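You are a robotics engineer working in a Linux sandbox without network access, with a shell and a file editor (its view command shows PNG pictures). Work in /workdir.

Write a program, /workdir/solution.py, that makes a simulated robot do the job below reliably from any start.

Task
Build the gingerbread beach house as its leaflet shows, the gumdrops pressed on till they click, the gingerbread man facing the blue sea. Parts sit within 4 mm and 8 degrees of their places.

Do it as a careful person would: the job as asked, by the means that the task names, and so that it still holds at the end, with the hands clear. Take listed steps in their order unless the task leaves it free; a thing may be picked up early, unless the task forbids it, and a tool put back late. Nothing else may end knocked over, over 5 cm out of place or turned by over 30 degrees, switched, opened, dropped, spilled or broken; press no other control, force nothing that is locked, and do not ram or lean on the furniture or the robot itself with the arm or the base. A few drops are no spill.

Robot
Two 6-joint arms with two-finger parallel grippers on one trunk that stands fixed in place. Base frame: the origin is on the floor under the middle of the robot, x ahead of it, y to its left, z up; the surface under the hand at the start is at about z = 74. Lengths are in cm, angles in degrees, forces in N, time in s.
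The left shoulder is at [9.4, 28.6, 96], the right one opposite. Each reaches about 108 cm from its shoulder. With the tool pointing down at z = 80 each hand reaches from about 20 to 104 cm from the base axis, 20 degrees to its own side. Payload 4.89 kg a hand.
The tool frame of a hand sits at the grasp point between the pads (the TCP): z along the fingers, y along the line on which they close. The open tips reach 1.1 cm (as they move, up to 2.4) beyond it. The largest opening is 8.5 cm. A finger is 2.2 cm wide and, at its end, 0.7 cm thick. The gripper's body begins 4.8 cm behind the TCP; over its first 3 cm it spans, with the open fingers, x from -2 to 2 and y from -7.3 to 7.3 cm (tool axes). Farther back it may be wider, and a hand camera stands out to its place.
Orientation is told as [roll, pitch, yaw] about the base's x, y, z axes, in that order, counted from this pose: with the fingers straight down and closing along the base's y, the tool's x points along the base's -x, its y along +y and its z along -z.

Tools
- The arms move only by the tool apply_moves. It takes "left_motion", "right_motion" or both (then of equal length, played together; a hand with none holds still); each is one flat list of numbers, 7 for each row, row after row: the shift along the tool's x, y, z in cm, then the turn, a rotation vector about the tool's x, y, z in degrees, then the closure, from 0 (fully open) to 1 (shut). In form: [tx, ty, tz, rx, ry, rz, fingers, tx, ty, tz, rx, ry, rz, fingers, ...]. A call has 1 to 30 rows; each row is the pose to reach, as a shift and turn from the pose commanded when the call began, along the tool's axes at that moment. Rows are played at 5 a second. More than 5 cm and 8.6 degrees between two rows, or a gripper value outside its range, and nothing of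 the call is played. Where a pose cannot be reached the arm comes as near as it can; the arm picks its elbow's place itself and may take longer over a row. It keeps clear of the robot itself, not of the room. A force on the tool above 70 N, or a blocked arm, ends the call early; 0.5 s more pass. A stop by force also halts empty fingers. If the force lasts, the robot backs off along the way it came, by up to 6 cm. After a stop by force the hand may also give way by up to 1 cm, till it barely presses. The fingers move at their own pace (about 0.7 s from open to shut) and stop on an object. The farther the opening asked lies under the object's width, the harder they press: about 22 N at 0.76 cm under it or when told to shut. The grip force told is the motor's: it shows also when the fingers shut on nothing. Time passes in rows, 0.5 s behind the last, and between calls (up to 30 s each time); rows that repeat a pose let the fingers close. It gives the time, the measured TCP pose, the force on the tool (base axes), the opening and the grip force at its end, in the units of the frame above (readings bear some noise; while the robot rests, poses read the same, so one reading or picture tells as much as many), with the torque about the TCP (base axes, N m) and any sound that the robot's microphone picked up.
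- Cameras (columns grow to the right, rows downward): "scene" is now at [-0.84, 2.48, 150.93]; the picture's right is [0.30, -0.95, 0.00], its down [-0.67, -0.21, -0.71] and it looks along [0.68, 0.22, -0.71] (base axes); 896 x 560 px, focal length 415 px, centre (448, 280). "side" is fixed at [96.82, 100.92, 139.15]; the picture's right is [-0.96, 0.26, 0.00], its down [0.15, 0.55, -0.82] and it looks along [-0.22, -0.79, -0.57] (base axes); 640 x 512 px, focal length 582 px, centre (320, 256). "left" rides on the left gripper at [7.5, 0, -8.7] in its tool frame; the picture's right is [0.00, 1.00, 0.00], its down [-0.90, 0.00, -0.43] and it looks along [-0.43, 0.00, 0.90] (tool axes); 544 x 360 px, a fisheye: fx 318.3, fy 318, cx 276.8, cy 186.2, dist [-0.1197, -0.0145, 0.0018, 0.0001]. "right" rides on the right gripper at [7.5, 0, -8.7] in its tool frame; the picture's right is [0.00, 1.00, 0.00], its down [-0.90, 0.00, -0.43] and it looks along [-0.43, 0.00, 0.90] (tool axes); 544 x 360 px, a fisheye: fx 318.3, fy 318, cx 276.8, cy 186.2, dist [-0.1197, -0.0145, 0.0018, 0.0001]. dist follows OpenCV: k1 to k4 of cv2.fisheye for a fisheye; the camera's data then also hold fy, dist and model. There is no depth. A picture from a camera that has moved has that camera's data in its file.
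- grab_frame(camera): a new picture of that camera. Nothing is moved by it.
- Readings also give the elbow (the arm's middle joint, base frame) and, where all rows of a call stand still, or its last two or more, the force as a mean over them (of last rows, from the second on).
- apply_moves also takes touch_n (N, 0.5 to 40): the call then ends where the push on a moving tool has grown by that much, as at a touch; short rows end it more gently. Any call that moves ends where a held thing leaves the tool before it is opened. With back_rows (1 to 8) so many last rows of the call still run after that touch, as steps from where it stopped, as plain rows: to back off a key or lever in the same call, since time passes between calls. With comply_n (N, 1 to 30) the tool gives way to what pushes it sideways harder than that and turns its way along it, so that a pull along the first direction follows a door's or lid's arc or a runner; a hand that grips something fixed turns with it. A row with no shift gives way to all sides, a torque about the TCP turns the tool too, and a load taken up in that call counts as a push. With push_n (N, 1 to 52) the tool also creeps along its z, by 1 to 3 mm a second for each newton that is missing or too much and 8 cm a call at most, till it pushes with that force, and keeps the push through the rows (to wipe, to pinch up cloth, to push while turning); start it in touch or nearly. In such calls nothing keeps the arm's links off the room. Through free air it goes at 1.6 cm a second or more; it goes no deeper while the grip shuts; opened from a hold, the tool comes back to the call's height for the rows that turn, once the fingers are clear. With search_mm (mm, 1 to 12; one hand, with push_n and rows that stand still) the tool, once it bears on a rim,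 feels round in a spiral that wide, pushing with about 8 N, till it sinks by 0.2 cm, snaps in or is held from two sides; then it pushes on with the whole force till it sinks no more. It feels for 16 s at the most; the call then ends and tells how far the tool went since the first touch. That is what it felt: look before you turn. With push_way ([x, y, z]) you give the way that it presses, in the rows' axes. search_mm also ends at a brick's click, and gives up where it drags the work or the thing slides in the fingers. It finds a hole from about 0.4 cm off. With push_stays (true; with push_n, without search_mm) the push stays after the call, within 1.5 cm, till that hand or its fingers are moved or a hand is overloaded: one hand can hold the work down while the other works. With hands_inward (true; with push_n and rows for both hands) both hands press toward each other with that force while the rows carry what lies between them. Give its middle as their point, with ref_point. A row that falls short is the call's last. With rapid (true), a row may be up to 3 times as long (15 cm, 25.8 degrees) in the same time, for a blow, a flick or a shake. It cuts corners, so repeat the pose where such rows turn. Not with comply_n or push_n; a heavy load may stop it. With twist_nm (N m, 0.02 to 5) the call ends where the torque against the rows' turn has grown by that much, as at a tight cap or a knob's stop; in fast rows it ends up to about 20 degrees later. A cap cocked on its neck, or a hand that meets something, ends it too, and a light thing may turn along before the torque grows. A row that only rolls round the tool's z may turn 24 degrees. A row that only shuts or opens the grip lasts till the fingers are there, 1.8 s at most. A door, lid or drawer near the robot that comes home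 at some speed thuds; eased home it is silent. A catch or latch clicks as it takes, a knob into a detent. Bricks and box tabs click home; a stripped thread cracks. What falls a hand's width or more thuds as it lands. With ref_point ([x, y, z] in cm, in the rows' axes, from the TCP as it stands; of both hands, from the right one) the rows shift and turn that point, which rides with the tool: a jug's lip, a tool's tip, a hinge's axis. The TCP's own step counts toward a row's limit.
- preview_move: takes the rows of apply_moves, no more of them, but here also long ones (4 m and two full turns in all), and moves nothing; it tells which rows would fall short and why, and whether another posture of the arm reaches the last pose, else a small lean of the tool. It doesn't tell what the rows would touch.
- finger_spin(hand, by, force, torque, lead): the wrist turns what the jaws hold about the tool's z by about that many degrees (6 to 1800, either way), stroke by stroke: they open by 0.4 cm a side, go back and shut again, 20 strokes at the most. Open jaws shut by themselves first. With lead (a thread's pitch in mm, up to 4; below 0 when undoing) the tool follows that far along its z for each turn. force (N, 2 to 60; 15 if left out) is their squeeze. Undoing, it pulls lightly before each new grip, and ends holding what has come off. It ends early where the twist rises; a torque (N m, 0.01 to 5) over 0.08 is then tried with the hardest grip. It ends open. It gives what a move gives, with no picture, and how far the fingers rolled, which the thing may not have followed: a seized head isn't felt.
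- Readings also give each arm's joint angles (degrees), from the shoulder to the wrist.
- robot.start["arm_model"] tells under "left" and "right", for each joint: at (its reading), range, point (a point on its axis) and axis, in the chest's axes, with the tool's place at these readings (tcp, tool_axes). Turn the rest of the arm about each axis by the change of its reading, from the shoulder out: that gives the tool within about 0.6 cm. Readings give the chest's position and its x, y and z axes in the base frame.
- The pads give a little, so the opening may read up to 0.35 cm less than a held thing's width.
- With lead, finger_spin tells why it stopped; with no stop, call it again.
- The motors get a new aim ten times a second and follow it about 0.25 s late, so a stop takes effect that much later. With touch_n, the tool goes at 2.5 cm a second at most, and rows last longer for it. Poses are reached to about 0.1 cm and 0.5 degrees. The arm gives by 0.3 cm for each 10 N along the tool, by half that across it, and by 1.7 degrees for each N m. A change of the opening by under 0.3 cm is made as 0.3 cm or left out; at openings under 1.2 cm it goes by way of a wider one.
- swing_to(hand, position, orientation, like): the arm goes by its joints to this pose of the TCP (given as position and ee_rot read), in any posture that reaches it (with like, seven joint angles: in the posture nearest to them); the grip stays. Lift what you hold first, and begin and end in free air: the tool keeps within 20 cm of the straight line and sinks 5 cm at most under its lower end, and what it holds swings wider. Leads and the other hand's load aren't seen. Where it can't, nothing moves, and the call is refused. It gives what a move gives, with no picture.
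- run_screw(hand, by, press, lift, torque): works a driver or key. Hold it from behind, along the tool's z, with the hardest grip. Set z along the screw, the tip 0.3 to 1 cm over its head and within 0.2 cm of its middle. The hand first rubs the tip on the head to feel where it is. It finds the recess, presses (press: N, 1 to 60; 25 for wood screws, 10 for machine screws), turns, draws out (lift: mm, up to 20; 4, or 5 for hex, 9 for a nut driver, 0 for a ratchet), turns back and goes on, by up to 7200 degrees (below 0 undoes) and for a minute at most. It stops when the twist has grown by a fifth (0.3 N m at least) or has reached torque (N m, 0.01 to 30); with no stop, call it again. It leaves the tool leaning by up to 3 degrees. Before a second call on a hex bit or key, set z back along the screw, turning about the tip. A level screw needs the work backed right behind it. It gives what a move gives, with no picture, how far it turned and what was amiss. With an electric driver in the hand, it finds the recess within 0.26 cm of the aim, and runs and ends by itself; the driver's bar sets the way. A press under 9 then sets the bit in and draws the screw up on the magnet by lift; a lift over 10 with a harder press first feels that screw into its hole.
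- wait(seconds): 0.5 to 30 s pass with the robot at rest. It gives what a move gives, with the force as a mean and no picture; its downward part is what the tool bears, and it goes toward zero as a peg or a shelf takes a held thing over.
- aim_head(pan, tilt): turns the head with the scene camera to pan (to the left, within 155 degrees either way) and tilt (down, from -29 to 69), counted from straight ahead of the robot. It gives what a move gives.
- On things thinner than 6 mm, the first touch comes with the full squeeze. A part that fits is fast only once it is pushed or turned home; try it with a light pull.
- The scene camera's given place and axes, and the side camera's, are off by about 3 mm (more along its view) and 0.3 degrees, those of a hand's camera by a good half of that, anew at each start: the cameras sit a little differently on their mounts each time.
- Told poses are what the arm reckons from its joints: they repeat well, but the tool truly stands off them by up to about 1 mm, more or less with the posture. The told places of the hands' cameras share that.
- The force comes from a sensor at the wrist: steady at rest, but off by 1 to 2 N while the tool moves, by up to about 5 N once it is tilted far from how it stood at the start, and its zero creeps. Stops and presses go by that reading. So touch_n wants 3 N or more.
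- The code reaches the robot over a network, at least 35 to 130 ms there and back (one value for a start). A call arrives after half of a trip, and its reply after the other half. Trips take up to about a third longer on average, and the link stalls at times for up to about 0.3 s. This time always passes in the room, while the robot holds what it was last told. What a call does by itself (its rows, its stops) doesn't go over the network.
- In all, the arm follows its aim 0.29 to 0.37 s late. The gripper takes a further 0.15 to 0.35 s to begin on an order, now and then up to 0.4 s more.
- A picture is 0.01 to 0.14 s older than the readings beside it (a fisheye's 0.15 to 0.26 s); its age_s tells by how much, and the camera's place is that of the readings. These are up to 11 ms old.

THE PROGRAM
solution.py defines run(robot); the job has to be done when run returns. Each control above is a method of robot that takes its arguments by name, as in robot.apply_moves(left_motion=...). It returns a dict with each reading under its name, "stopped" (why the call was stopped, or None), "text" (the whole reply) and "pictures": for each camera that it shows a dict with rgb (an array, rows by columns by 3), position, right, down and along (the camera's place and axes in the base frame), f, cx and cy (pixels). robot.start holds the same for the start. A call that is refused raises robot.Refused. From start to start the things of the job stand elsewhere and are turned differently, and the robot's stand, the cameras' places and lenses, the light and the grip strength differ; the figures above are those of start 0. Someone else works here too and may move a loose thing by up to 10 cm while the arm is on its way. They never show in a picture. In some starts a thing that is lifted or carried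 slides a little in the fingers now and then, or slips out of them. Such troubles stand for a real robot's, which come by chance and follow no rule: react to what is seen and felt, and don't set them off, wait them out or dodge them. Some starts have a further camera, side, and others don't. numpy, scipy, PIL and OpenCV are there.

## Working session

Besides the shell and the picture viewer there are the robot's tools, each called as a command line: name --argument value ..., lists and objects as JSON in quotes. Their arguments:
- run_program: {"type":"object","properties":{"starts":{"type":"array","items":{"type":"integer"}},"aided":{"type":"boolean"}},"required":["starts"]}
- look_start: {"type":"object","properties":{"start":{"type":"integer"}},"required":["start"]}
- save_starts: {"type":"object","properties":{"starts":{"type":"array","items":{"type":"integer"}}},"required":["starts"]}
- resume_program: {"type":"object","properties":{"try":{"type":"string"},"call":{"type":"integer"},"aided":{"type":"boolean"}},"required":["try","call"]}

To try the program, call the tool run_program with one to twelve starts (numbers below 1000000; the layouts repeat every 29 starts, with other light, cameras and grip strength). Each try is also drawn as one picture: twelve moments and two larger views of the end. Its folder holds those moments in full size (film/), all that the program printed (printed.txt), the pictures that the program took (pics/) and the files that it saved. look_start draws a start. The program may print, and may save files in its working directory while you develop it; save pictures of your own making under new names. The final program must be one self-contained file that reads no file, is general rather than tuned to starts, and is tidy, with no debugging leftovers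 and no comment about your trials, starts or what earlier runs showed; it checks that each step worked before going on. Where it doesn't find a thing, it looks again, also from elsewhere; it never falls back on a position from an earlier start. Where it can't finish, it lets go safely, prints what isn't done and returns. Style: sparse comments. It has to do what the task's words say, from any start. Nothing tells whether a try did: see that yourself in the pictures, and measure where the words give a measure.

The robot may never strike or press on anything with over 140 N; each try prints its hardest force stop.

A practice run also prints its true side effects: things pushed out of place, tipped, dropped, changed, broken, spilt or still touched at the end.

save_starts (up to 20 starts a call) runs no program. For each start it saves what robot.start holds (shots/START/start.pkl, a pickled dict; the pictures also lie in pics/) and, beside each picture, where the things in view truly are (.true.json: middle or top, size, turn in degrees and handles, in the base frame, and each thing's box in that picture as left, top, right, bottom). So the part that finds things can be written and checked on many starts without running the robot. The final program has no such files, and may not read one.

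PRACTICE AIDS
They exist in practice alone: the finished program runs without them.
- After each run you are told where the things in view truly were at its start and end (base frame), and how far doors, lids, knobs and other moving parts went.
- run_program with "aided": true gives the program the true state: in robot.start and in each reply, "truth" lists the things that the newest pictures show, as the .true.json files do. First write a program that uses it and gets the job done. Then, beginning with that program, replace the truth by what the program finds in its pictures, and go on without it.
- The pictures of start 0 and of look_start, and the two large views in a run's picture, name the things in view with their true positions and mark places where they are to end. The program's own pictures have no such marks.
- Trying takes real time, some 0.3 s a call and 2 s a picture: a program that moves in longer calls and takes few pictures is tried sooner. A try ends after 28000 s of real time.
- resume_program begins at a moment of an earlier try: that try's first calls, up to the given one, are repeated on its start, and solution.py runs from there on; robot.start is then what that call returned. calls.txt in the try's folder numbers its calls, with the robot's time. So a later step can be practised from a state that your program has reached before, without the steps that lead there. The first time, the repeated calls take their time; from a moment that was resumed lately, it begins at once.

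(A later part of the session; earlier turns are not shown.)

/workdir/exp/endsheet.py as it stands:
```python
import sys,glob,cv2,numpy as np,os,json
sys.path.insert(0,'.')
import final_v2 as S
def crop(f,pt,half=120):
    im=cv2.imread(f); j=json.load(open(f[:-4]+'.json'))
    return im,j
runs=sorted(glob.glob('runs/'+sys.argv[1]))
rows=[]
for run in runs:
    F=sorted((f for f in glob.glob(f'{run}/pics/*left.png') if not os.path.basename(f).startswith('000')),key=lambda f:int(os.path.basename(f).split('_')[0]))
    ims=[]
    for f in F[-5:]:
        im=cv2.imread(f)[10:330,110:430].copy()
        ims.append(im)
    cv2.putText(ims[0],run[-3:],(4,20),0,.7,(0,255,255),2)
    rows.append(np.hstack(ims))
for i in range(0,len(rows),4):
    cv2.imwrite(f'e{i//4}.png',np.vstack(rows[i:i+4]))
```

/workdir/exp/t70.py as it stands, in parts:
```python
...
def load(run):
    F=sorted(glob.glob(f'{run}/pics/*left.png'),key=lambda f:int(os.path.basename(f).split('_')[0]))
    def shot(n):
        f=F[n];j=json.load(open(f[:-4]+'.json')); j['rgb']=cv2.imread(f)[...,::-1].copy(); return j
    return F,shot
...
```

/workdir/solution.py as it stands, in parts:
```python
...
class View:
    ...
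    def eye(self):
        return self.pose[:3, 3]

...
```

run_program --starts '[292,301,302,303,304,305,306,307,308,309,310]' --aided false

```text
start 292: the program ran to its end; ended at 839 s after 460 calls; force stops 0; side effects: none; picture: runs/051_start292/film.png
truly, at the start (base frame, cm): candy stilt middle [59.9, 22.8, 77.9], turned -135.0 degrees; candy stilt middle [56.5, 19.4, 77.9], turned -135.0 degrees; candy stilt middle [53.1, 16.1, 77.9], turned -135.0 degrees; candy stilt middle [49.7, 12.7, 77.9], turned -135.0 degrees; gingerbread deck middle [106.4, 34.2, 76.0], turned -49.0 degrees; gingerbread gable middle [100.5, 44.5, 79.8], turned -135.0 degrees; gingerbread wall middle [94.0, 51.0, 77.6], turned -135.0 degrees; gingerbread roof middle [83.3, 39.3, 75.8], turned -24.0 degrees; gingerbread gable middle [97.2, 47.7, 79.8], turned -135.0 degrees; gingerbread wall middle [90.7, 54.2, 77.6], turned -135.0 degrees; gingerbread roof middle [75.4, 33.8, 75.8], turned -135.0 degrees; ridge candy middle [87.1, 45.5, 76.2], turned -135.0 degrees; palm trunk middle [61.3, 3.0, 81.6], turned -135.0 degrees; palm top middle [69.1, -3.7, 75.6], turned 58.0 degrees; cookie surfboard middle [62.6, 15.9, 78.6], turned -135.0 degrees; gingerbread man middle [56.4, 9.8, 78.3], turned -135.0 degrees
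truly, at the end (base frame, cm): candy stilt middle [83.3, 21.5, 78.3], turned -121.0 degrees; candy stilt middle [91.4, 29.6, 78.3], turned -136.0 degrees; candy stilt middle [89.7, 15.1, 78.3], turned -135.0 degrees; candy stilt middle [97.8, 23.2, 78.3], turned -121.0 degrees; gingerbread deck middle [90.6, 22.3, 80.8], turned -135.0 degrees; gingerbread gable middle [88.5, 24.4, 84.2], turned -135.0 degrees; gingerbread wall middle [88.3, 20.1, 83.1], turned 136.0 degrees; gingerbread roof middle [88.3, 20.2, 88.0], turned 46.0 degrees; gingerbread gable middle [92.6, 20.4, 84.2], turned -134.0 degrees; gingerbread wall middle [92.8, 24.7, 83.1], turned 136.0 degrees; gingerbread roof middle [92.7, 24.6, 88.0], turned -134.0 degrees; ridge candy middle [90.6, 22.4, 89.5], turned -134.0 degrees; palm trunk middle [83.4, 11.6, 82.0], turned -120.0 degrees; palm top middle [83.4, 11.6, 88.2], turned 74.0 degrees; cookie surfboard middle [78.9, 20.4, 79.0], turned -135.0 degrees; gingerbread man middle [77.9, 16.0, 78.6], turned -135.0 degrees
The beach house is built.

start 301: the program ran to its end; ended at 1185 s after 639 calls; force stops 0; side effects: none; picture: runs/051_start301/film.png
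truly, at the start (base frame, cm): candy stilt middle [59.9, 22.8, 77.9], turned -135.0 degrees; candy stilt middle [56.5, 19.4, 77.9], turned -135.0 degrees; candy stilt middle [53.1, 16.1, 77.9], turned -135.0 degrees; candy stilt middle [49.7, 12.7, 77.9], turned -135.0 degrees; gingerbread deck middle [108.7, 39.1, 76.0], turned -52.0 degrees; gingerbread gable middle [100.5, 44.5, 79.8], turned -135.0 degrees; gingerbread wall middle [94.0, 51.0, 77.6], turned -135.0 degrees; gingerbread roof middle [81.9, 40.3, 75.8], turned -135.0 degrees; gingerbread gable middle [97.2, 47.7, 79.8], turned -135.0 degrees; gingerbread wall middle [90.7, 54.2, 77.6], turned -135.0 degrees; gingerbread roof middle [71.6, 37.0, 75.8], turned -114.0 degrees; ridge candy middle [87.1, 45.5, 76.2], turned -135.0 degrees; palm trunk middle [61.3, 3.0, 81.6], turned -135.0 degrees; palm top middle [71.3, 8.3, 75.6], turned -14.0 degrees; cookie surfboard middle [62.6, 15.9, 78.6], turned -135.0 degrees; gingerbread man middle [56.4, 9.8, 78.3], turned -135.0 degrees
truly, at the end (base frame, cm): candy stilt middle [83.3, 21.5, 78.3], turned -119.0 degrees; candy stilt middle [91.3, 29.5, 78.3], turned -134.0 degrees; candy stilt middle [89.7, 15.1, 78.3], turned -134.0 degrees; candy stilt middle [97.8, 23.2, 78.3], turned -121.0 degrees; gingerbread deck middle [90.5, 22.3, 80.8], turned -135.0 degrees; gingerbread gable middle [88.4, 24.3, 84.2], turned -135.0 degrees; gingerbread wall middle [88.1, 20.1, 83.1], turned 135.0 degrees; gingerbread roof middle [92.6, 24.6, 88.0], turned -135.0 degrees; gingerbread gable middle [92.4, 20.3, 84.2], turned -135.0 degrees; gingerbread wall middle [92.6, 24.5, 83.1], turned 135.0 degrees; gingerbread roof middle [88.1, 20.2, 88.0], turned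 -135.0 degrees; ridge candy middle [90.4, 22.3, 89.5], turned -135.0 degrees; palm trunk middle [83.5, 11.6, 82.0], turned -120.0 degrees; palm top middle [83.5, 11.6, 88.2], turned 15.0 degrees; cookie surfboard middle [78.9, 20.4, 79.0], turned -135.0 degrees; gingerbread man middle [77.9, 16.0, 78.6], turned -135.0 degrees
Trying again: the gable left the fingers.
Trying again: the roof left the fingers.
Trying again: the roof is not where it was.
The beach house is built.

start 302: the program ran to its end; ended at 2049 s after 1191 calls; force stops 0; side effects: gb man broken; picture: runs/051_start302/film.png
truly, at the start (base frame, cm): candy stilt middle [59.9, 22.8, 77.9], turned -135.0 degrees; candy stilt middle [56.5, 19.4, 77.9], turned -135.0 degrees; candy stilt middle [53.1, 16.1, 77.9], turned -135.0 degrees; candy stilt middle [49.7, 12.7, 77.9], turned -135.0 degrees; gingerbread deck middle [110.1, 36.6, 76.0], turned 44.0 degrees; gingerbread gable middle [100.5, 44.5, 79.8], turned -135.0 degrees; gingerbread wall middle [94.0, 51.0, 77.6], turned -135.0 degrees; gingerbread roof middle [76.0, 45.3, 75.8], turned -45.0 degrees; gingerbread gable middle [97.2, 47.7, 79.8], turned -135.0 degrees; gingerbread wall middle [90.7, 54.2, 77.6], turned -135.0 degrees; gingerbread roof middle [75.4, 33.8, 75.8], turned -135.0 degrees; ridge candy middle [87.1, 45.5, 76.2], turned -135.0 degrees; palm trunk middle [61.3, 3.0, 81.6], turned -135.0 degrees; palm top middle [71.1, 3.7, 75.6], turned -70.0 degrees; cookie surfboard middle [62.6, 15.9, 78.6], turned -135.0 degrees; gingerbread man middle [56.4, 9.8, 78.3], turned -135.0 degrees
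truly, at the end (base frame, cm): candy stilt middle [83.3, 21.5, 78.3], turned -121.0 degrees; candy stilt middle [91.4, 29.6, 78.3], turned -123.0 degrees; candy stilt middle [89.7, 15.1, 78.3], turned -135.0 degrees; candy stilt middle [97.7, 23.2, 78.3], turned -120.0 degrees; gingerbread deck middle [90.5, 22.4, 80.8], turned 45.0 degrees; gingerbread gable middle [88.5, 24.4, 84.2], turned -135.0 degrees; gingerbread wall middle [88.3, 20.2, 83.1], turned 135.0 degrees; gingerbread roof middle [92.7, 24.6, 88.0], turned -135.0 degrees; gingerbread gable middle [92.6, 20.4, 84.2], turned -135.0 degrees; gingerbread wall middle [92.9, 24.6, 83.1], turned 135.0 degrees; gingerbread roof middle [88.4, 20.1, 88.0], turned -135.0 degrees; ridge candy middle [90.6, 22.3, 89.5], turned -135.0 degrees; palm trunk middle [83.4, 11.6, 82.0], turned -121.0 degrees; palm top middle [83.5, 11.7, 88.2], turned -45.0 degrees; cookie surfboard middle [78.9, 20.3, 79.0], turned -136.0 degrees; gingerbread man middle [77.9, 15.9, 78.6], turned -135.0 degrees
Trying again: the gable left the fingers.
Trying again: the gingerbread man left the fingers.
Trying again: the gingerbread man left the fingers.
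Trying again: the surfboard left the fingers.
The beach house is built.

start 303: the program ran to its end; ended at 974 s after 567 calls; force stops 0; side effects: none; picture: runs/051_start303/film.png
truly, at the start (base frame, cm): candy stilt middle [59.9, 22.8, 77.9], turned -135.0 degrees; candy stilt middle [56.5, 19.4, 77.9], turned -135.0 degrees; candy stilt middle [53.1, 16.1, 77.9], turned -135.0 degrees; candy stilt middle [49.7, 12.7, 77.9], turned -135.0 degrees; gingerbread deck middle [107.7, 31.9, 76.0], turned -125.0 degrees; gingerbread gable middle [100.5, 44.5, 79.8], turned -135.0 degrees; gingerbread wall middle [94.0, 51.0, 77.6], turned -135.0 degrees; gingerbread roof middle [79.1, 42.6, 75.8], turned -132.0 degrees; gingerbread gable middle [97.2, 47.7, 79.8], turned -135.0 degrees; gingerbread wall middle [90.7, 54.2, 77.6], turned -135.0 degrees; gingerbread roof middle [75.4, 33.8, 75.8], turned -135.0 degrees; ridge candy middle [87.1, 45.5, 76.2], turned -135.0 degrees; palm trunk middle [61.3, 3.0, 81.6], turned -135.0 degrees; palm top middle [73.0, 2.6, 75.6], turned -89.0 degrees; cookie surfboard middle [62.6, 15.9, 78.6], turned -135.0 degrees; gingerbread man middle [56.4, 9.8, 78.3], turned -135.0 degrees
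truly, at the end (base frame, cm): candy stilt middle [83.3, 21.4, 78.3], turned -121.0 degrees; candy stilt middle [91.3, 29.5, 78.3], turned -135.0 degrees; candy stilt middle [89.6, 15.1, 78.3], turned -136.0 degrees; candy stilt middle [97.7, 23.1, 78.3], turned -120.0 degrees; gingerbread deck middle [90.5, 22.2, 80.8], turned -135.0 degrees; gingerbread gable middle [88.4, 24.2, 84.2], turned -135.0 degrees; gingerbread wall middle [88.2, 19.9, 83.1], turned 135.0 degrees; gingerbread roof middle [92.6, 24.4, 88.0], turned -135.0 degrees; gingerbread gable middle [92.5, 20.1, 84.3], turned -135.0 degrees; gingerbread wall middle [92.7, 24.4, 83.1], turned 135.0 degrees; gingerbread roof middle [88.2, 20.1, 88.0], turned -135.0 degrees; ridge candy middle [90.4, 22.3, 89.5], turned -135.0 degrees; palm trunk middle [83.4, 11.6, 82.0], turned -119.0 degrees; palm top middle [83.4, 11.6, 88.2], turned -105.0 degrees; cookie surfboard middle [78.9, 20.3, 79.0], turned -135.0 degrees; gingerbread man middle [77.9, 15.9, 78.6], turned -135.0 degrees
Trying again: the palm top does not sit in its place.
The beach house is built.

start 304: the program ran to its end; ended at 939 s after 523 calls; force stops 0; side effects: none; picture: runs/051_start304/film.png
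truly, at the start (base frame, cm): candy stilt middle [59.9, 22.8, 77.9], turned -135.0 degrees; candy stilt middle [56.5, 19.4, 77.9], turned -135.0 degrees; candy stilt middle [53.1, 16.1, 77.9], turned -135.0 degrees; candy stilt middle [49.7, 12.7, 77.9], turned -135.0 degrees; gingerbread deck middle [106.2, 33.9, 76.0], turned -138.0 degrees; gingerbread gable middle [100.5, 44.5, 79.8], turned -135.0 degrees; gingerbread wall middle [94.0, 51.0, 77.6], turned -135.0 degrees; gingerbread roof middle [81.9, 40.3, 75.8], turned -135.0 degrees; gingerbread gable middle [97.2, 47.7, 79.8], turned -135.0 degrees; gingerbread wall middle [90.7, 54.2, 77.6], turned -135.0 degrees; gingerbread roof middle [73.3, 36.8, 75.8], turned 38.0 degrees; ridge candy middle [87.1, 45.5, 76.2], turned -135.0 degrees; palm trunk middle [61.3, 3.0, 81.6], turned -135.0 degrees; palm top middle [69.8, 3.6, 75.6], turned 24.0 degrees; cookie surfboard middle [62.6, 15.9, 78.6], turned -135.0 degrees; gingerbread man middle [56.4, 9.8, 78.3], turned -135.0 degrees
truly, at the end (base frame, cm): candy stilt middle [83.3, 21.4, 78.3], turned -121.0 degrees; candy stilt middle [91.4, 29.5, 78.3], turned -136.0 degrees; candy stilt middle [89.7, 15.1, 78.3], turned -135.0 degrees; candy stilt middle [97.8, 23.2, 78.3], turned -121.0 degrees; gingerbread deck middle [90.5, 22.3, 80.8], turned -135.0 degrees; gingerbread gable middle [88.5, 24.2, 84.2], turned -135.0 degrees; gingerbread wall middle [88.3, 20.0, 83.1], turned 135.0 degrees; gingerbread roof middle [88.2, 20.1, 88.0], turned -134.0 degrees; gingerbread gable middle [92.5, 20.3, 84.2], turned -135.0 degrees; gingerbread wall middle [92.7, 24.5, 83.2], turned 136.0 degrees; gingerbread roof middle [92.7, 24.5, 88.0], turned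 46.0 degrees; ridge candy middle [90.4, 22.3, 89.5], turned -134.0 degrees; palm trunk middle [83.5, 11.6, 82.0], turned -122.0 degrees; palm top middle [83.5, 11.6, 88.2], turned 13.0 degrees; cookie surfboard middle [78.9, 20.4, 79.0], turned -135.0 degrees; gingerbread man middle [77.9, 15.9, 78.6], turned -135.0 degrees
Trying again: the palm top is not where it was.
The beach house is built.

start 305: the program ran to its end; ended at 989 s after 571 calls; force stops 0; side effects: none; picture: runs/051_start305/film.png
truly, at the start (base frame, cm): candy stilt middle [59.9, 22.8, 77.9], turned -135.0 degrees; candy stilt middle [56.5, 19.4, 77.9], turned -135.0 degrees; candy stilt middle [53.1, 16.1, 77.9], turned -135.0 degrees; candy stilt middle [49.7, 12.7, 77.9], turned -135.0 degrees; gingerbread deck middle [106.3, 36.5, 76.0], turned -135.0 degrees; gingerbread gable middle [100.5, 44.5, 79.8], turned -135.0 degrees; gingerbread wall middle [94.0, 51.0, 77.6], turned -135.0 degrees; gingerbread roof middle [79.7, 42.8, 75.8], turned -61.0 degrees; gingerbread gable middle [97.2, 47.7, 79.8], turned -135.0 degrees; gingerbread wall middle [90.7, 54.2, 77.6], turned -135.0 degrees; gingerbread roof middle [67.6, 33.7, 75.8], turned 132.0 degrees; ridge candy middle [87.1, 45.5, 76.2], turned -135.0 degrees; palm trunk middle [61.3, 3.0, 81.6], turned -135.0 degrees; palm top middle [69.2, -0.1, 75.6], turned 104.0 degrees; cookie surfboard middle [62.6, 15.9, 78.6], turned -135.0 degrees; gingerbread man middle [56.4, 9.8, 78.3], turned -135.0 degrees
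truly, at the end (base frame, cm): candy stilt middle [83.3, 21.5, 78.3], turned -122.0 degrees; candy stilt middle [91.4, 29.6, 78.3], turned -135.0 degrees; candy stilt middle [89.6, 15.1, 78.3], turned -136.0 degrees; candy stilt middle [97.8, 23.2, 78.3], turned -121.0 degrees; gingerbread deck middle [90.5, 22.4, 80.8], turned -135.0 degrees; gingerbread gable middle [88.4, 24.4, 84.2], turned -135.0 degrees; gingerbread wall middle [88.2, 20.2, 83.1], turned 135.0 degrees; gingerbread roof middle [92.6, 24.7, 88.0], turned -134.0 degrees; gingerbread gable middle [92.5, 20.4, 84.2], turned -135.0 degrees; gingerbread wall middle [92.7, 24.6, 83.1], turned 135.0 degrees; gingerbread roof middle [88.2, 20.3, 88.0], turned -134.0 degrees; ridge candy middle [90.5, 22.4, 89.5], turned -134.0 degrees; palm trunk middle [83.4, 11.6, 82.0], turned -120.0 degrees; palm top middle [83.3, 11.6, 88.2], turned 135.0 degrees; cookie surfboard middle [78.9, 20.4, 79.0], turned -135.0 degrees; gingerbread man middle [77.9, 15.9, 78.6], turned -135.0 degrees
Trying again: the roof does not sit in its place.
The beach house is built.

start 306: the program ran to its end; ended at 928 s after 514 calls; force stops 0; side effects: none; picture: runs/051_start306/film.png
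truly, at the start (base frame, cm): candy stilt middle [59.9, 22.8, 77.9], turned -135.0 degrees; candy stilt middle [56.5, 19.4, 77.9], turned -135.0 degrees; candy stilt middle [53.1, 16.1, 77.9], turned -135.0 degrees; candy stilt middle [49.7, 12.7, 77.9], turned -135.0 degrees; gingerbread deck middle [106.2, 35.1, 76.0], turned -172.0 degrees; gingerbread gable middle [100.5, 44.5, 79.8], turned -135.0 degrees; gingerbread wall middle [94.0, 51.0, 77.6], turned -135.0 degrees; gingerbread roof middle [81.9, 40.3, 75.8], turned -135.0 degrees; gingerbread gable middle [97.2, 47.7, 79.8], turned -135.0 degrees; gingerbread wall middle [90.7, 54.2, 77.6], turned -135.0 degrees; gingerbread roof middle [75.4, 33.8, 75.8], turned -135.0 degrees; ridge candy middle [87.1, 45.5, 76.2], turned -135.0 degrees; palm trunk middle [61.3, 3.0, 81.6], turned -135.0 degrees; palm top middle [78.3, 3.2, 75.6], turned -160.0 degrees; cookie surfboard middle [62.6, 15.9, 78.6], turned -135.0 degrees; gingerbread man middle [56.4, 9.8, 78.3], turned -135.0 degrees
truly, at the end (base frame, cm): candy stilt middle [83.3, 21.5, 78.3], turned -120.0 degrees; candy stilt middle [91.4, 29.5, 78.3], turned -134.0 degrees; candy stilt middle [89.7, 15.1, 78.3], turned -135.0 degrees; candy stilt middle [97.8, 23.2, 78.3], turned -120.0 degrees; gingerbread deck middle [90.6, 22.3, 80.8], turned -135.0 degrees; gingerbread gable middle [88.5, 24.3, 84.2], turned -135.0 degrees; gingerbread wall middle [88.3, 20.0, 83.1], turned 135.0 degrees; gingerbread roof middle [92.7, 24.5, 88.0], turned -135.0 degrees; gingerbread gable middle [92.5, 20.3, 84.2], turned -135.0 degrees; gingerbread wall middle [92.8, 24.5, 83.1], turned 135.0 degrees; gingerbread roof middle [88.2, 20.2, 88.0], turned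 -135.0 degrees; ridge candy middle [90.5, 22.3, 89.5], turned -135.0 degrees; palm trunk middle [83.4, 11.6, 82.0], turned -121.0 degrees; palm top middle [83.4, 11.6, 88.2], turned -166.0 degrees; cookie surfboard middle [78.9, 20.4, 79.0], turned -136.0 degrees; gingerbread man middle [78.0, 16.0, 78.6], turned -136.0 degrees
Trying again: the palm top is not where it was.
The beach house is built.

start 307: the program ran to its end; ended at 1032 s after 579 calls; force stops 0; side effects: none; picture: runs/051_start307/film.png
truly, at the start (base frame, cm): candy stilt middle [59.9, 22.8, 77.9], turned -135.0 degrees; candy stilt middle [56.5, 19.4, 77.9], turned -135.0 degrees; candy stilt middle [53.1, 16.1, 77.9], turned -135.0 degrees; candy stilt middle [49.7, 12.7, 77.9], turned -135.0 degrees; gingerbread deck middle [106.3, 36.5, 76.0], turned -135.0 degrees; gingerbread gable middle [100.5, 44.5, 79.8], turned -135.0 degrees; gingerbread wall middle [94.0, 51.0, 77.6], turned -135.0 degrees; gingerbread roof middle [81.9, 40.3, 75.8], turned -135.0 degrees; gingerbread gable middle [97.2, 47.7, 79.8], turned -135.0 degrees; gingerbread wall middle [90.7, 54.2, 77.6], turned -135.0 degrees; gingerbread roof middle [72.9, 34.6, 75.8], turned 31.0 degrees; ridge candy middle [87.1, 45.5, 76.2], turned -135.0 degrees; palm trunk middle [61.3, 3.0, 81.6], turned -135.0 degrees; palm top middle [70.8, 8.4, 75.6], turned 171.0 degrees; cookie surfboard middle [62.6, 15.9, 78.6], turned -135.0 degrees; gingerbread man middle [56.4, 9.8, 78.3], turned -135.0 degrees
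truly, at the end (base frame, cm): candy stilt middle [83.4, 21.5, 78.3], turned -120.0 degrees; candy stilt middle [91.4, 29.6, 78.3], turned -135.0 degrees; candy stilt middle [89.7, 15.1, 78.3], turned -135.0 degrees; candy stilt middle [97.8, 23.2, 78.3], turned -120.0 degrees; gingerbread deck middle [90.5, 22.3, 80.8], turned -135.0 degrees; gingerbread gable middle [88.6, 24.3, 84.2], turned -135.0 degrees; gingerbread wall middle [88.4, 20.1, 83.1], turned 135.0 degrees; gingerbread roof middle [92.8, 24.5, 88.0], turned -135.0 degrees; gingerbread gable middle [92.6, 20.3, 84.2], turned -135.0 degrees; gingerbread wall middle [92.9, 24.5, 83.1], turned 135.0 degrees; gingerbread roof middle [88.4, 20.1, 88.0], turned 45.0 degrees; ridge candy middle [90.6, 22.3, 89.5], turned -135.0 degrees; palm trunk middle [83.5, 11.6, 82.0], turned -121.0 degrees; palm top middle [83.4, 11.6, 88.2], turned -164.0 degrees; cookie surfboard middle [79.0, 20.3, 79.0], turned -135.0 degrees; gingerbread man middle [78.0, 16.0, 78.6], turned -135.0 degrees
Trying again: the gable left the fingers.
Trying again: the gable left the fingers.
The beach house is built.

start 308: the program ran to its end; ended at 937 s after 549 calls; force stops 0; side effects: none; picture: runs/051_start308/film.png
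truly, at the start (base frame, cm): candy stilt middle [59.9, 22.8, 77.9], turned -135.0 degrees; candy stilt middle [56.5, 19.4, 77.9], turned -135.0 degrees; candy stilt middle [53.1, 16.1, 77.9], turned -135.0 degrees; candy stilt middle [49.7, 12.7, 77.9], turned -135.0 degrees; gingerbread deck middle [106.3, 36.5, 76.0], turned -135.0 degrees; gingerbread gable middle [100.5, 44.5, 79.8], turned -135.0 degrees; gingerbread wall middle [94.0, 51.0, 77.6], turned -135.0 degrees; gingerbread roof middle [78.7, 44.6, 75.8], turned -120.0 degrees; gingerbread gable middle [97.2, 47.7, 79.8], turned -135.0 degrees; gingerbread wall middle [90.7, 54.2, 77.6], turned -135.0 degrees; gingerbread roof middle [70.5, 37.1, 75.8], turned -49.0 degrees; ridge candy middle [87.1, 45.5, 76.2], turned -135.0 degrees; palm trunk middle [61.3, 3.0, 81.6], turned -135.0 degrees; palm top middle [66.8, 6.2, 75.6], turned -70.0 degrees; cookie surfboard middle [62.6, 15.9, 78.6], turned -135.0 degrees; gingerbread man middle [56.4, 9.8, 78.3], turned -135.0 degrees
truly, at the end (base frame, cm): candy stilt middle [83.3, 21.5, 78.3], turned -121.0 degrees; candy stilt middle [91.4, 29.6, 78.3], turned -141.0 degrees; candy stilt middle [89.7, 15.1, 78.3], turned -136.0 degrees; candy stilt middle [97.7, 23.2, 78.3], turned -124.0 degrees; gingerbread deck middle [90.5, 22.4, 80.8], turned -135.0 degrees; gingerbread gable middle [88.5, 24.3, 84.2], turned -135.0 degrees; gingerbread wall middle [88.3, 20.1, 83.1], turned 135.0 degrees; gingerbread roof middle [92.7, 24.5, 88.0], turned -135.0 degrees; gingerbread gable middle [92.5, 20.3, 84.2], turned -135.0 degrees; gingerbread wall middle [92.8, 24.6, 83.1], turned 135.0 degrees; gingerbread roof middle [88.3, 20.1, 88.0], turned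 45.0 degrees; ridge candy middle [90.5, 22.3, 89.5], turned -135.0 degrees; palm trunk middle [83.4, 11.6, 82.0], turned -120.0 degrees; palm top middle [83.4, 11.6, 88.2], turned -45.0 degrees; cookie surfboard middle [78.9, 20.4, 79.0], turned -135.0 degrees; gingerbread man middle [77.9, 16.0, 78.6], turned -135.0 degrees
The beach house is built.

start 309: the program ran to its end; ended at 776 s after 458 calls; force stops 0; side effects: none; picture: runs/051_start309/film.png
truly, at the start (base frame, cm): candy stilt middle [59.9, 22.8, 77.9], turned -135.0 degrees; candy stilt middle [56.5, 19.4, 77.9], turned -135.0 degrees; candy stilt middle [53.1, 16.1, 77.9], turned -135.0 degrees; candy stilt middle [49.7, 12.7, 77.9], turned -135.0 degrees; gingerbread deck middle [108.8, 38.3, 76.0], turned -56.0 degrees; gingerbread gable middle [100.5, 44.5, 79.8], turned -135.0 degrees; gingerbread wall middle [94.0, 51.0, 77.6], turned -135.0 degrees; gingerbread roof middle [82.0, 41.5, 75.8], turned -37.0 degrees; gingerbread gable middle [97.2, 47.7, 79.8], turned -135.0 degrees; gingerbread wall middle [90.7, 54.2, 77.6], turned -135.0 degrees; gingerbread roof middle [75.4, 33.8, 75.8], turned -135.0 degrees; ridge candy middle [87.1, 45.5, 76.2], turned -135.0 degrees; palm trunk middle [61.3, 3.0, 81.6], turned -135.0 degrees; palm top middle [65.5, 27.6, 75.6], turned 95.0 degrees; cookie surfboard middle [62.6, 15.9, 78.6], turned -135.0 degrees; gingerbread man middle [56.4, 9.8, 78.3], turned -135.0 degrees
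truly, at the end (base frame, cm): candy stilt middle [83.3, 21.4, 78.3], turned -121.0 degrees; candy stilt middle [91.4, 29.6, 78.3], turned -135.0 degrees; candy stilt middle [89.7, 15.1, 78.3], turned -138.0 degrees; candy stilt middle [97.8, 23.2, 78.3], turned -121.0 degrees; gingerbread deck middle [90.5, 22.3, 80.8], turned -135.0 degrees; gingerbread gable middle [88.5, 24.4, 84.2], turned -136.0 degrees; gingerbread wall middle [88.2, 20.2, 83.1], turned 134.0 degrees; gingerbread roof middle [88.3, 20.1, 88.0], turned 44.0 degrees; gingerbread gable middle [92.5, 20.3, 84.2], turned -136.0 degrees; gingerbread wall middle [92.8, 24.6, 83.1], turned 134.0 degrees; gingerbread roof middle [92.7, 24.5, 88.0], turned -136.0 degrees; ridge candy middle [90.6, 22.2, 89.5], turned -136.0 degrees; palm trunk middle [83.4, 11.6, 82.0], turned -120.0 degrees; palm top middle [83.4, 11.7, 88.2], turned 75.0 degrees; cookie surfboard middle [78.9, 20.4, 79.0], turned -135.0 degrees; gingerbread man middle [77.9, 16.0, 78.6], turned -134.0 degrees
The beach house is built.

start 310: the program ran to its end; ended at 1716 s after 955 calls; force stops 0; side effects: none; picture: runs/051_start310/film.png
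truly, at the start (base frame, cm): candy stilt middle [59.9, 22.8, 77.9], turned -135.0 degrees; candy stilt middle [56.5, 19.4, 77.9], turned -135.0 degrees; candy stilt middle [53.1, 16.1, 77.9], turned -135.0 degrees; candy stilt middle [49.7, 12.7, 77.9], turned -135.0 degrees; gingerbread deck middle [107.7, 36.0, 76.0], turned -136.0 degrees; gingerbread gable middle [100.5, 44.5, 79.8], turned -135.0 degrees; gingerbread wall middle [94.0, 51.0, 77.6], turned -135.0 degrees; gingerbread roof middle [80.2, 42.7, 75.8], turned 61.0 degrees; gingerbread gable middle [97.2, 47.7, 79.8], turned -135.0 degrees; gingerbread wall middle [90.7, 54.2, 77.6], turned -135.0 degrees; gingerbread roof middle [73.3, 33.4, 75.8], turned 46.0 degrees; ridge candy middle [87.1, 45.5, 76.2], turned -135.0 degrees; palm trunk middle [61.3, 3.0, 81.6], turned -135.0 degrees; palm top middle [70.9, 1.3, 75.6], turned -17.0 degrees; cookie surfboard middle [62.6, 15.9, 78.6], turned -135.0 degrees; gingerbread man middle [56.4, 9.8, 78.3], turned -135.0 degrees
truly, at the end (base frame, cm): candy stilt middle [83.3, 21.4, 78.3], turned -120.0 degrees; candy stilt middle [91.4, 29.6, 78.3], turned -135.0 degrees; candy stilt middle [89.7, 15.1, 78.3], turned -136.0 degrees; candy stilt middle [97.8, 23.2, 78.3], turned -121.0 degrees; gingerbread deck middle [90.5, 22.3, 80.8], turned -135.0 degrees; gingerbread gable middle [88.5, 24.3, 84.2], turned -135.0 degrees; gingerbread wall middle [88.3, 20.0, 83.1], turned 135.0 degrees; gingerbread roof middle [88.3, 20.1, 88.0], turned 46.0 degrees; gingerbread gable middle [92.6, 20.3, 84.3], turned -135.0 degrees; gingerbread wall middle [92.8, 24.5, 83.1], turned 136.0 degrees; gingerbread roof middle [92.7, 24.5, 88.0], turned 46.0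 degrees; ridge candy middle [90.5, 22.3, 89.5], turned -134.0 degrees; palm trunk middle [83.4, 11.6, 82.0], turned -120.0 degrees; palm top middle [83.4, 11.6, 88.2], turned 15.0 degrees; cookie surfboard middle [78.9, 20.4, 79.0], turned -135.0 degrees; gingerbread man middle [77.9, 16.0, 78.6], turned -135.0 degrees
Trying again: the gingerbread man left the fingers.
The beach house is built.
```

```bash
cd /workdir && cmp solution.py final_v4.py && echo same && python3 - <<'E'
import glob,os,json,numpy as np
m=np.eye(4); m[:3,3]=(7.5,0,-8.7); m[:3,:3]=np.c_[(0,1,0),(-.9,0,-.43),(-.43,0,.9)]
F=sorted(glob.glob('runs/051_start302/pics/*left.png'),key=lambda f:int(os.path.basename(f).split('_')[0]))
C=[l.split()[0] for l in open('runs/051_start302/calls.txt') if 'grab' in l]
print(len(F),len(C))
o=[]
for n in range(135,len(F)):
    j=json.load(open(F[n][:-4]+'.json'))
    T=np.eye(4);T[:3,3]=j['position'];T[:3,:3]=np.c_[j['right'],j['down'],j['along']]
    t=(T@np.linalg.inv(m))[:3,3]
    if not 91.0<t[2]<92.6: o.append(f'{n+1}/c{C[n]}:({t[0]:.0f},{t[1]:.0f},{t[2]:.0f})')
print(' '.join(o))
E
grep -il "broken" runs/*/printed.txt | head; OMP_NUM_THREADS=1 python3 exp/endsheet.py '051*'; ls e?.png
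```

```text
same
445 445
139/c401:(91,48,90) 143/c409:(96,47,90) 144/c415:(92,20,94) 145/c425:(92,19,94) 146/c427:(86,25,96) 148/c431:(99,43,90) 149/c437:(88,23,94) 150/c444:(87,23,94) 151/c446:(81,28,96) 152/c448:(85,60,88) 153/c450:(91,54,86) 154/c456:(92,25,98) 156/c466:(87,19,93) 157/c468:(88,57,88) 158/c470:(94,51,86) 159/c476:(88,20,98) 161/c486:(83,15,93) 162/c488:(70,40,84) 163/c490:(76,44,82) 164/c496:(93,26,95) 165/c502:(93,26,95) 166/c504:(89,33,95) 167/c506:(79,26,84) 168/c508:(77,34,82) 169/c514:(87,18,95) 170/c520:(87,18,94) 171/c522:(89,11,94) 172/c524:(81,40,85) 173/c526:(87,46,82) 174/c532:(90,23,97) 175/c538:(90,23,96) 176/c540:(84,17,98) 177/c542:(65,10,95) 178/c544:(61,3,93) 180/c556:(83,12,93) 181/c558:(81,4,95) 182/c560:(74,11,84) 183/c562:(71,4,82) 184/c568:(84,12,97) 185/c572:(84,12,91) 186/c575:(84,12,94) 187/c577:(84,4,96) 188/c579:(47,12,87) 189/c581:(53,6,85) 198/c605:(100,48,90) 206/c621:(68,28,93) 210/c630:(55,7,88) 211/c632:(53,11,87) 212/c634:(50,7,88) 213/c636:(45,5,87) 214/c638:(49,1,88) 215/c640:(53,-1,95) 224/c659:(100,48,90) 236/c683:(57,-1,87) 237/c685:(52,5,84) 238/c691:(64,3,83) 247/c715:(100,48,90) 255/c731:(68,28,93) 259/c740:(71,3,86) 260/c742:(68,7,85) 261/c744:(65,2,87) 262/c746:(61,0,85) 264/c750:(68,-6,88) 273/c769:(100,48,90) 285/c793:(68,8,82) 286/c795:(67,0,80) 295/c820:(100,48,90) 307/c845:(71,3,86) 308/c847:(68,7,85) 309/c849:(65,3,87) 310/c851:(61,1,86) 312/c855:(68,-5,88) 321/c874:(100,48,90) 333/c898:(71,8,82) 334/c900:(67,1,80) 335/c906:(67,-0,82) 344/c930:(100,48,90) 364/c970:(100,48,90) 376/c994:(75,-5,83) 377/c996:(67,-3,81) 378/c1012:(55,18,117) 379/c1014:(59,11,114) 380/c1024:(58,11,88) 389/c1048:(100,48,90) 401/c1072:(66,8,87) 402/c1074:(60,13,85) 403/c1081:(75,13,86) 404/c1088:(74,12,85) 405/c1090:(69,18,87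) 406/c1092:(69,11,90) 407/c1094:(63,17,88) 416/c1118:(100,48,90) 428/c1143:(67,18,90) 429/c1145:(64,22,89) 430/c1147:(61,18,91) 431/c1149:(56,16,89) 432/c1151:(60,13,90) 433/c1153:(64,10,89) 434/c1155:(69,11,90) 435/c1157:(63,17,88) 436/c1163:(79,21,88) 437/c1171:(80,21,88) 438/c1173:(74,27,90) 439/c1175:(79,12,98) 440/c1177:(75,18,97) 441/c1179:(84,22,101) 442/c1181:(88,25,103) 443/c1183:(91,23,104) 444/c1185:(77,18,90)
e0.png
e1.png
e2.png
```

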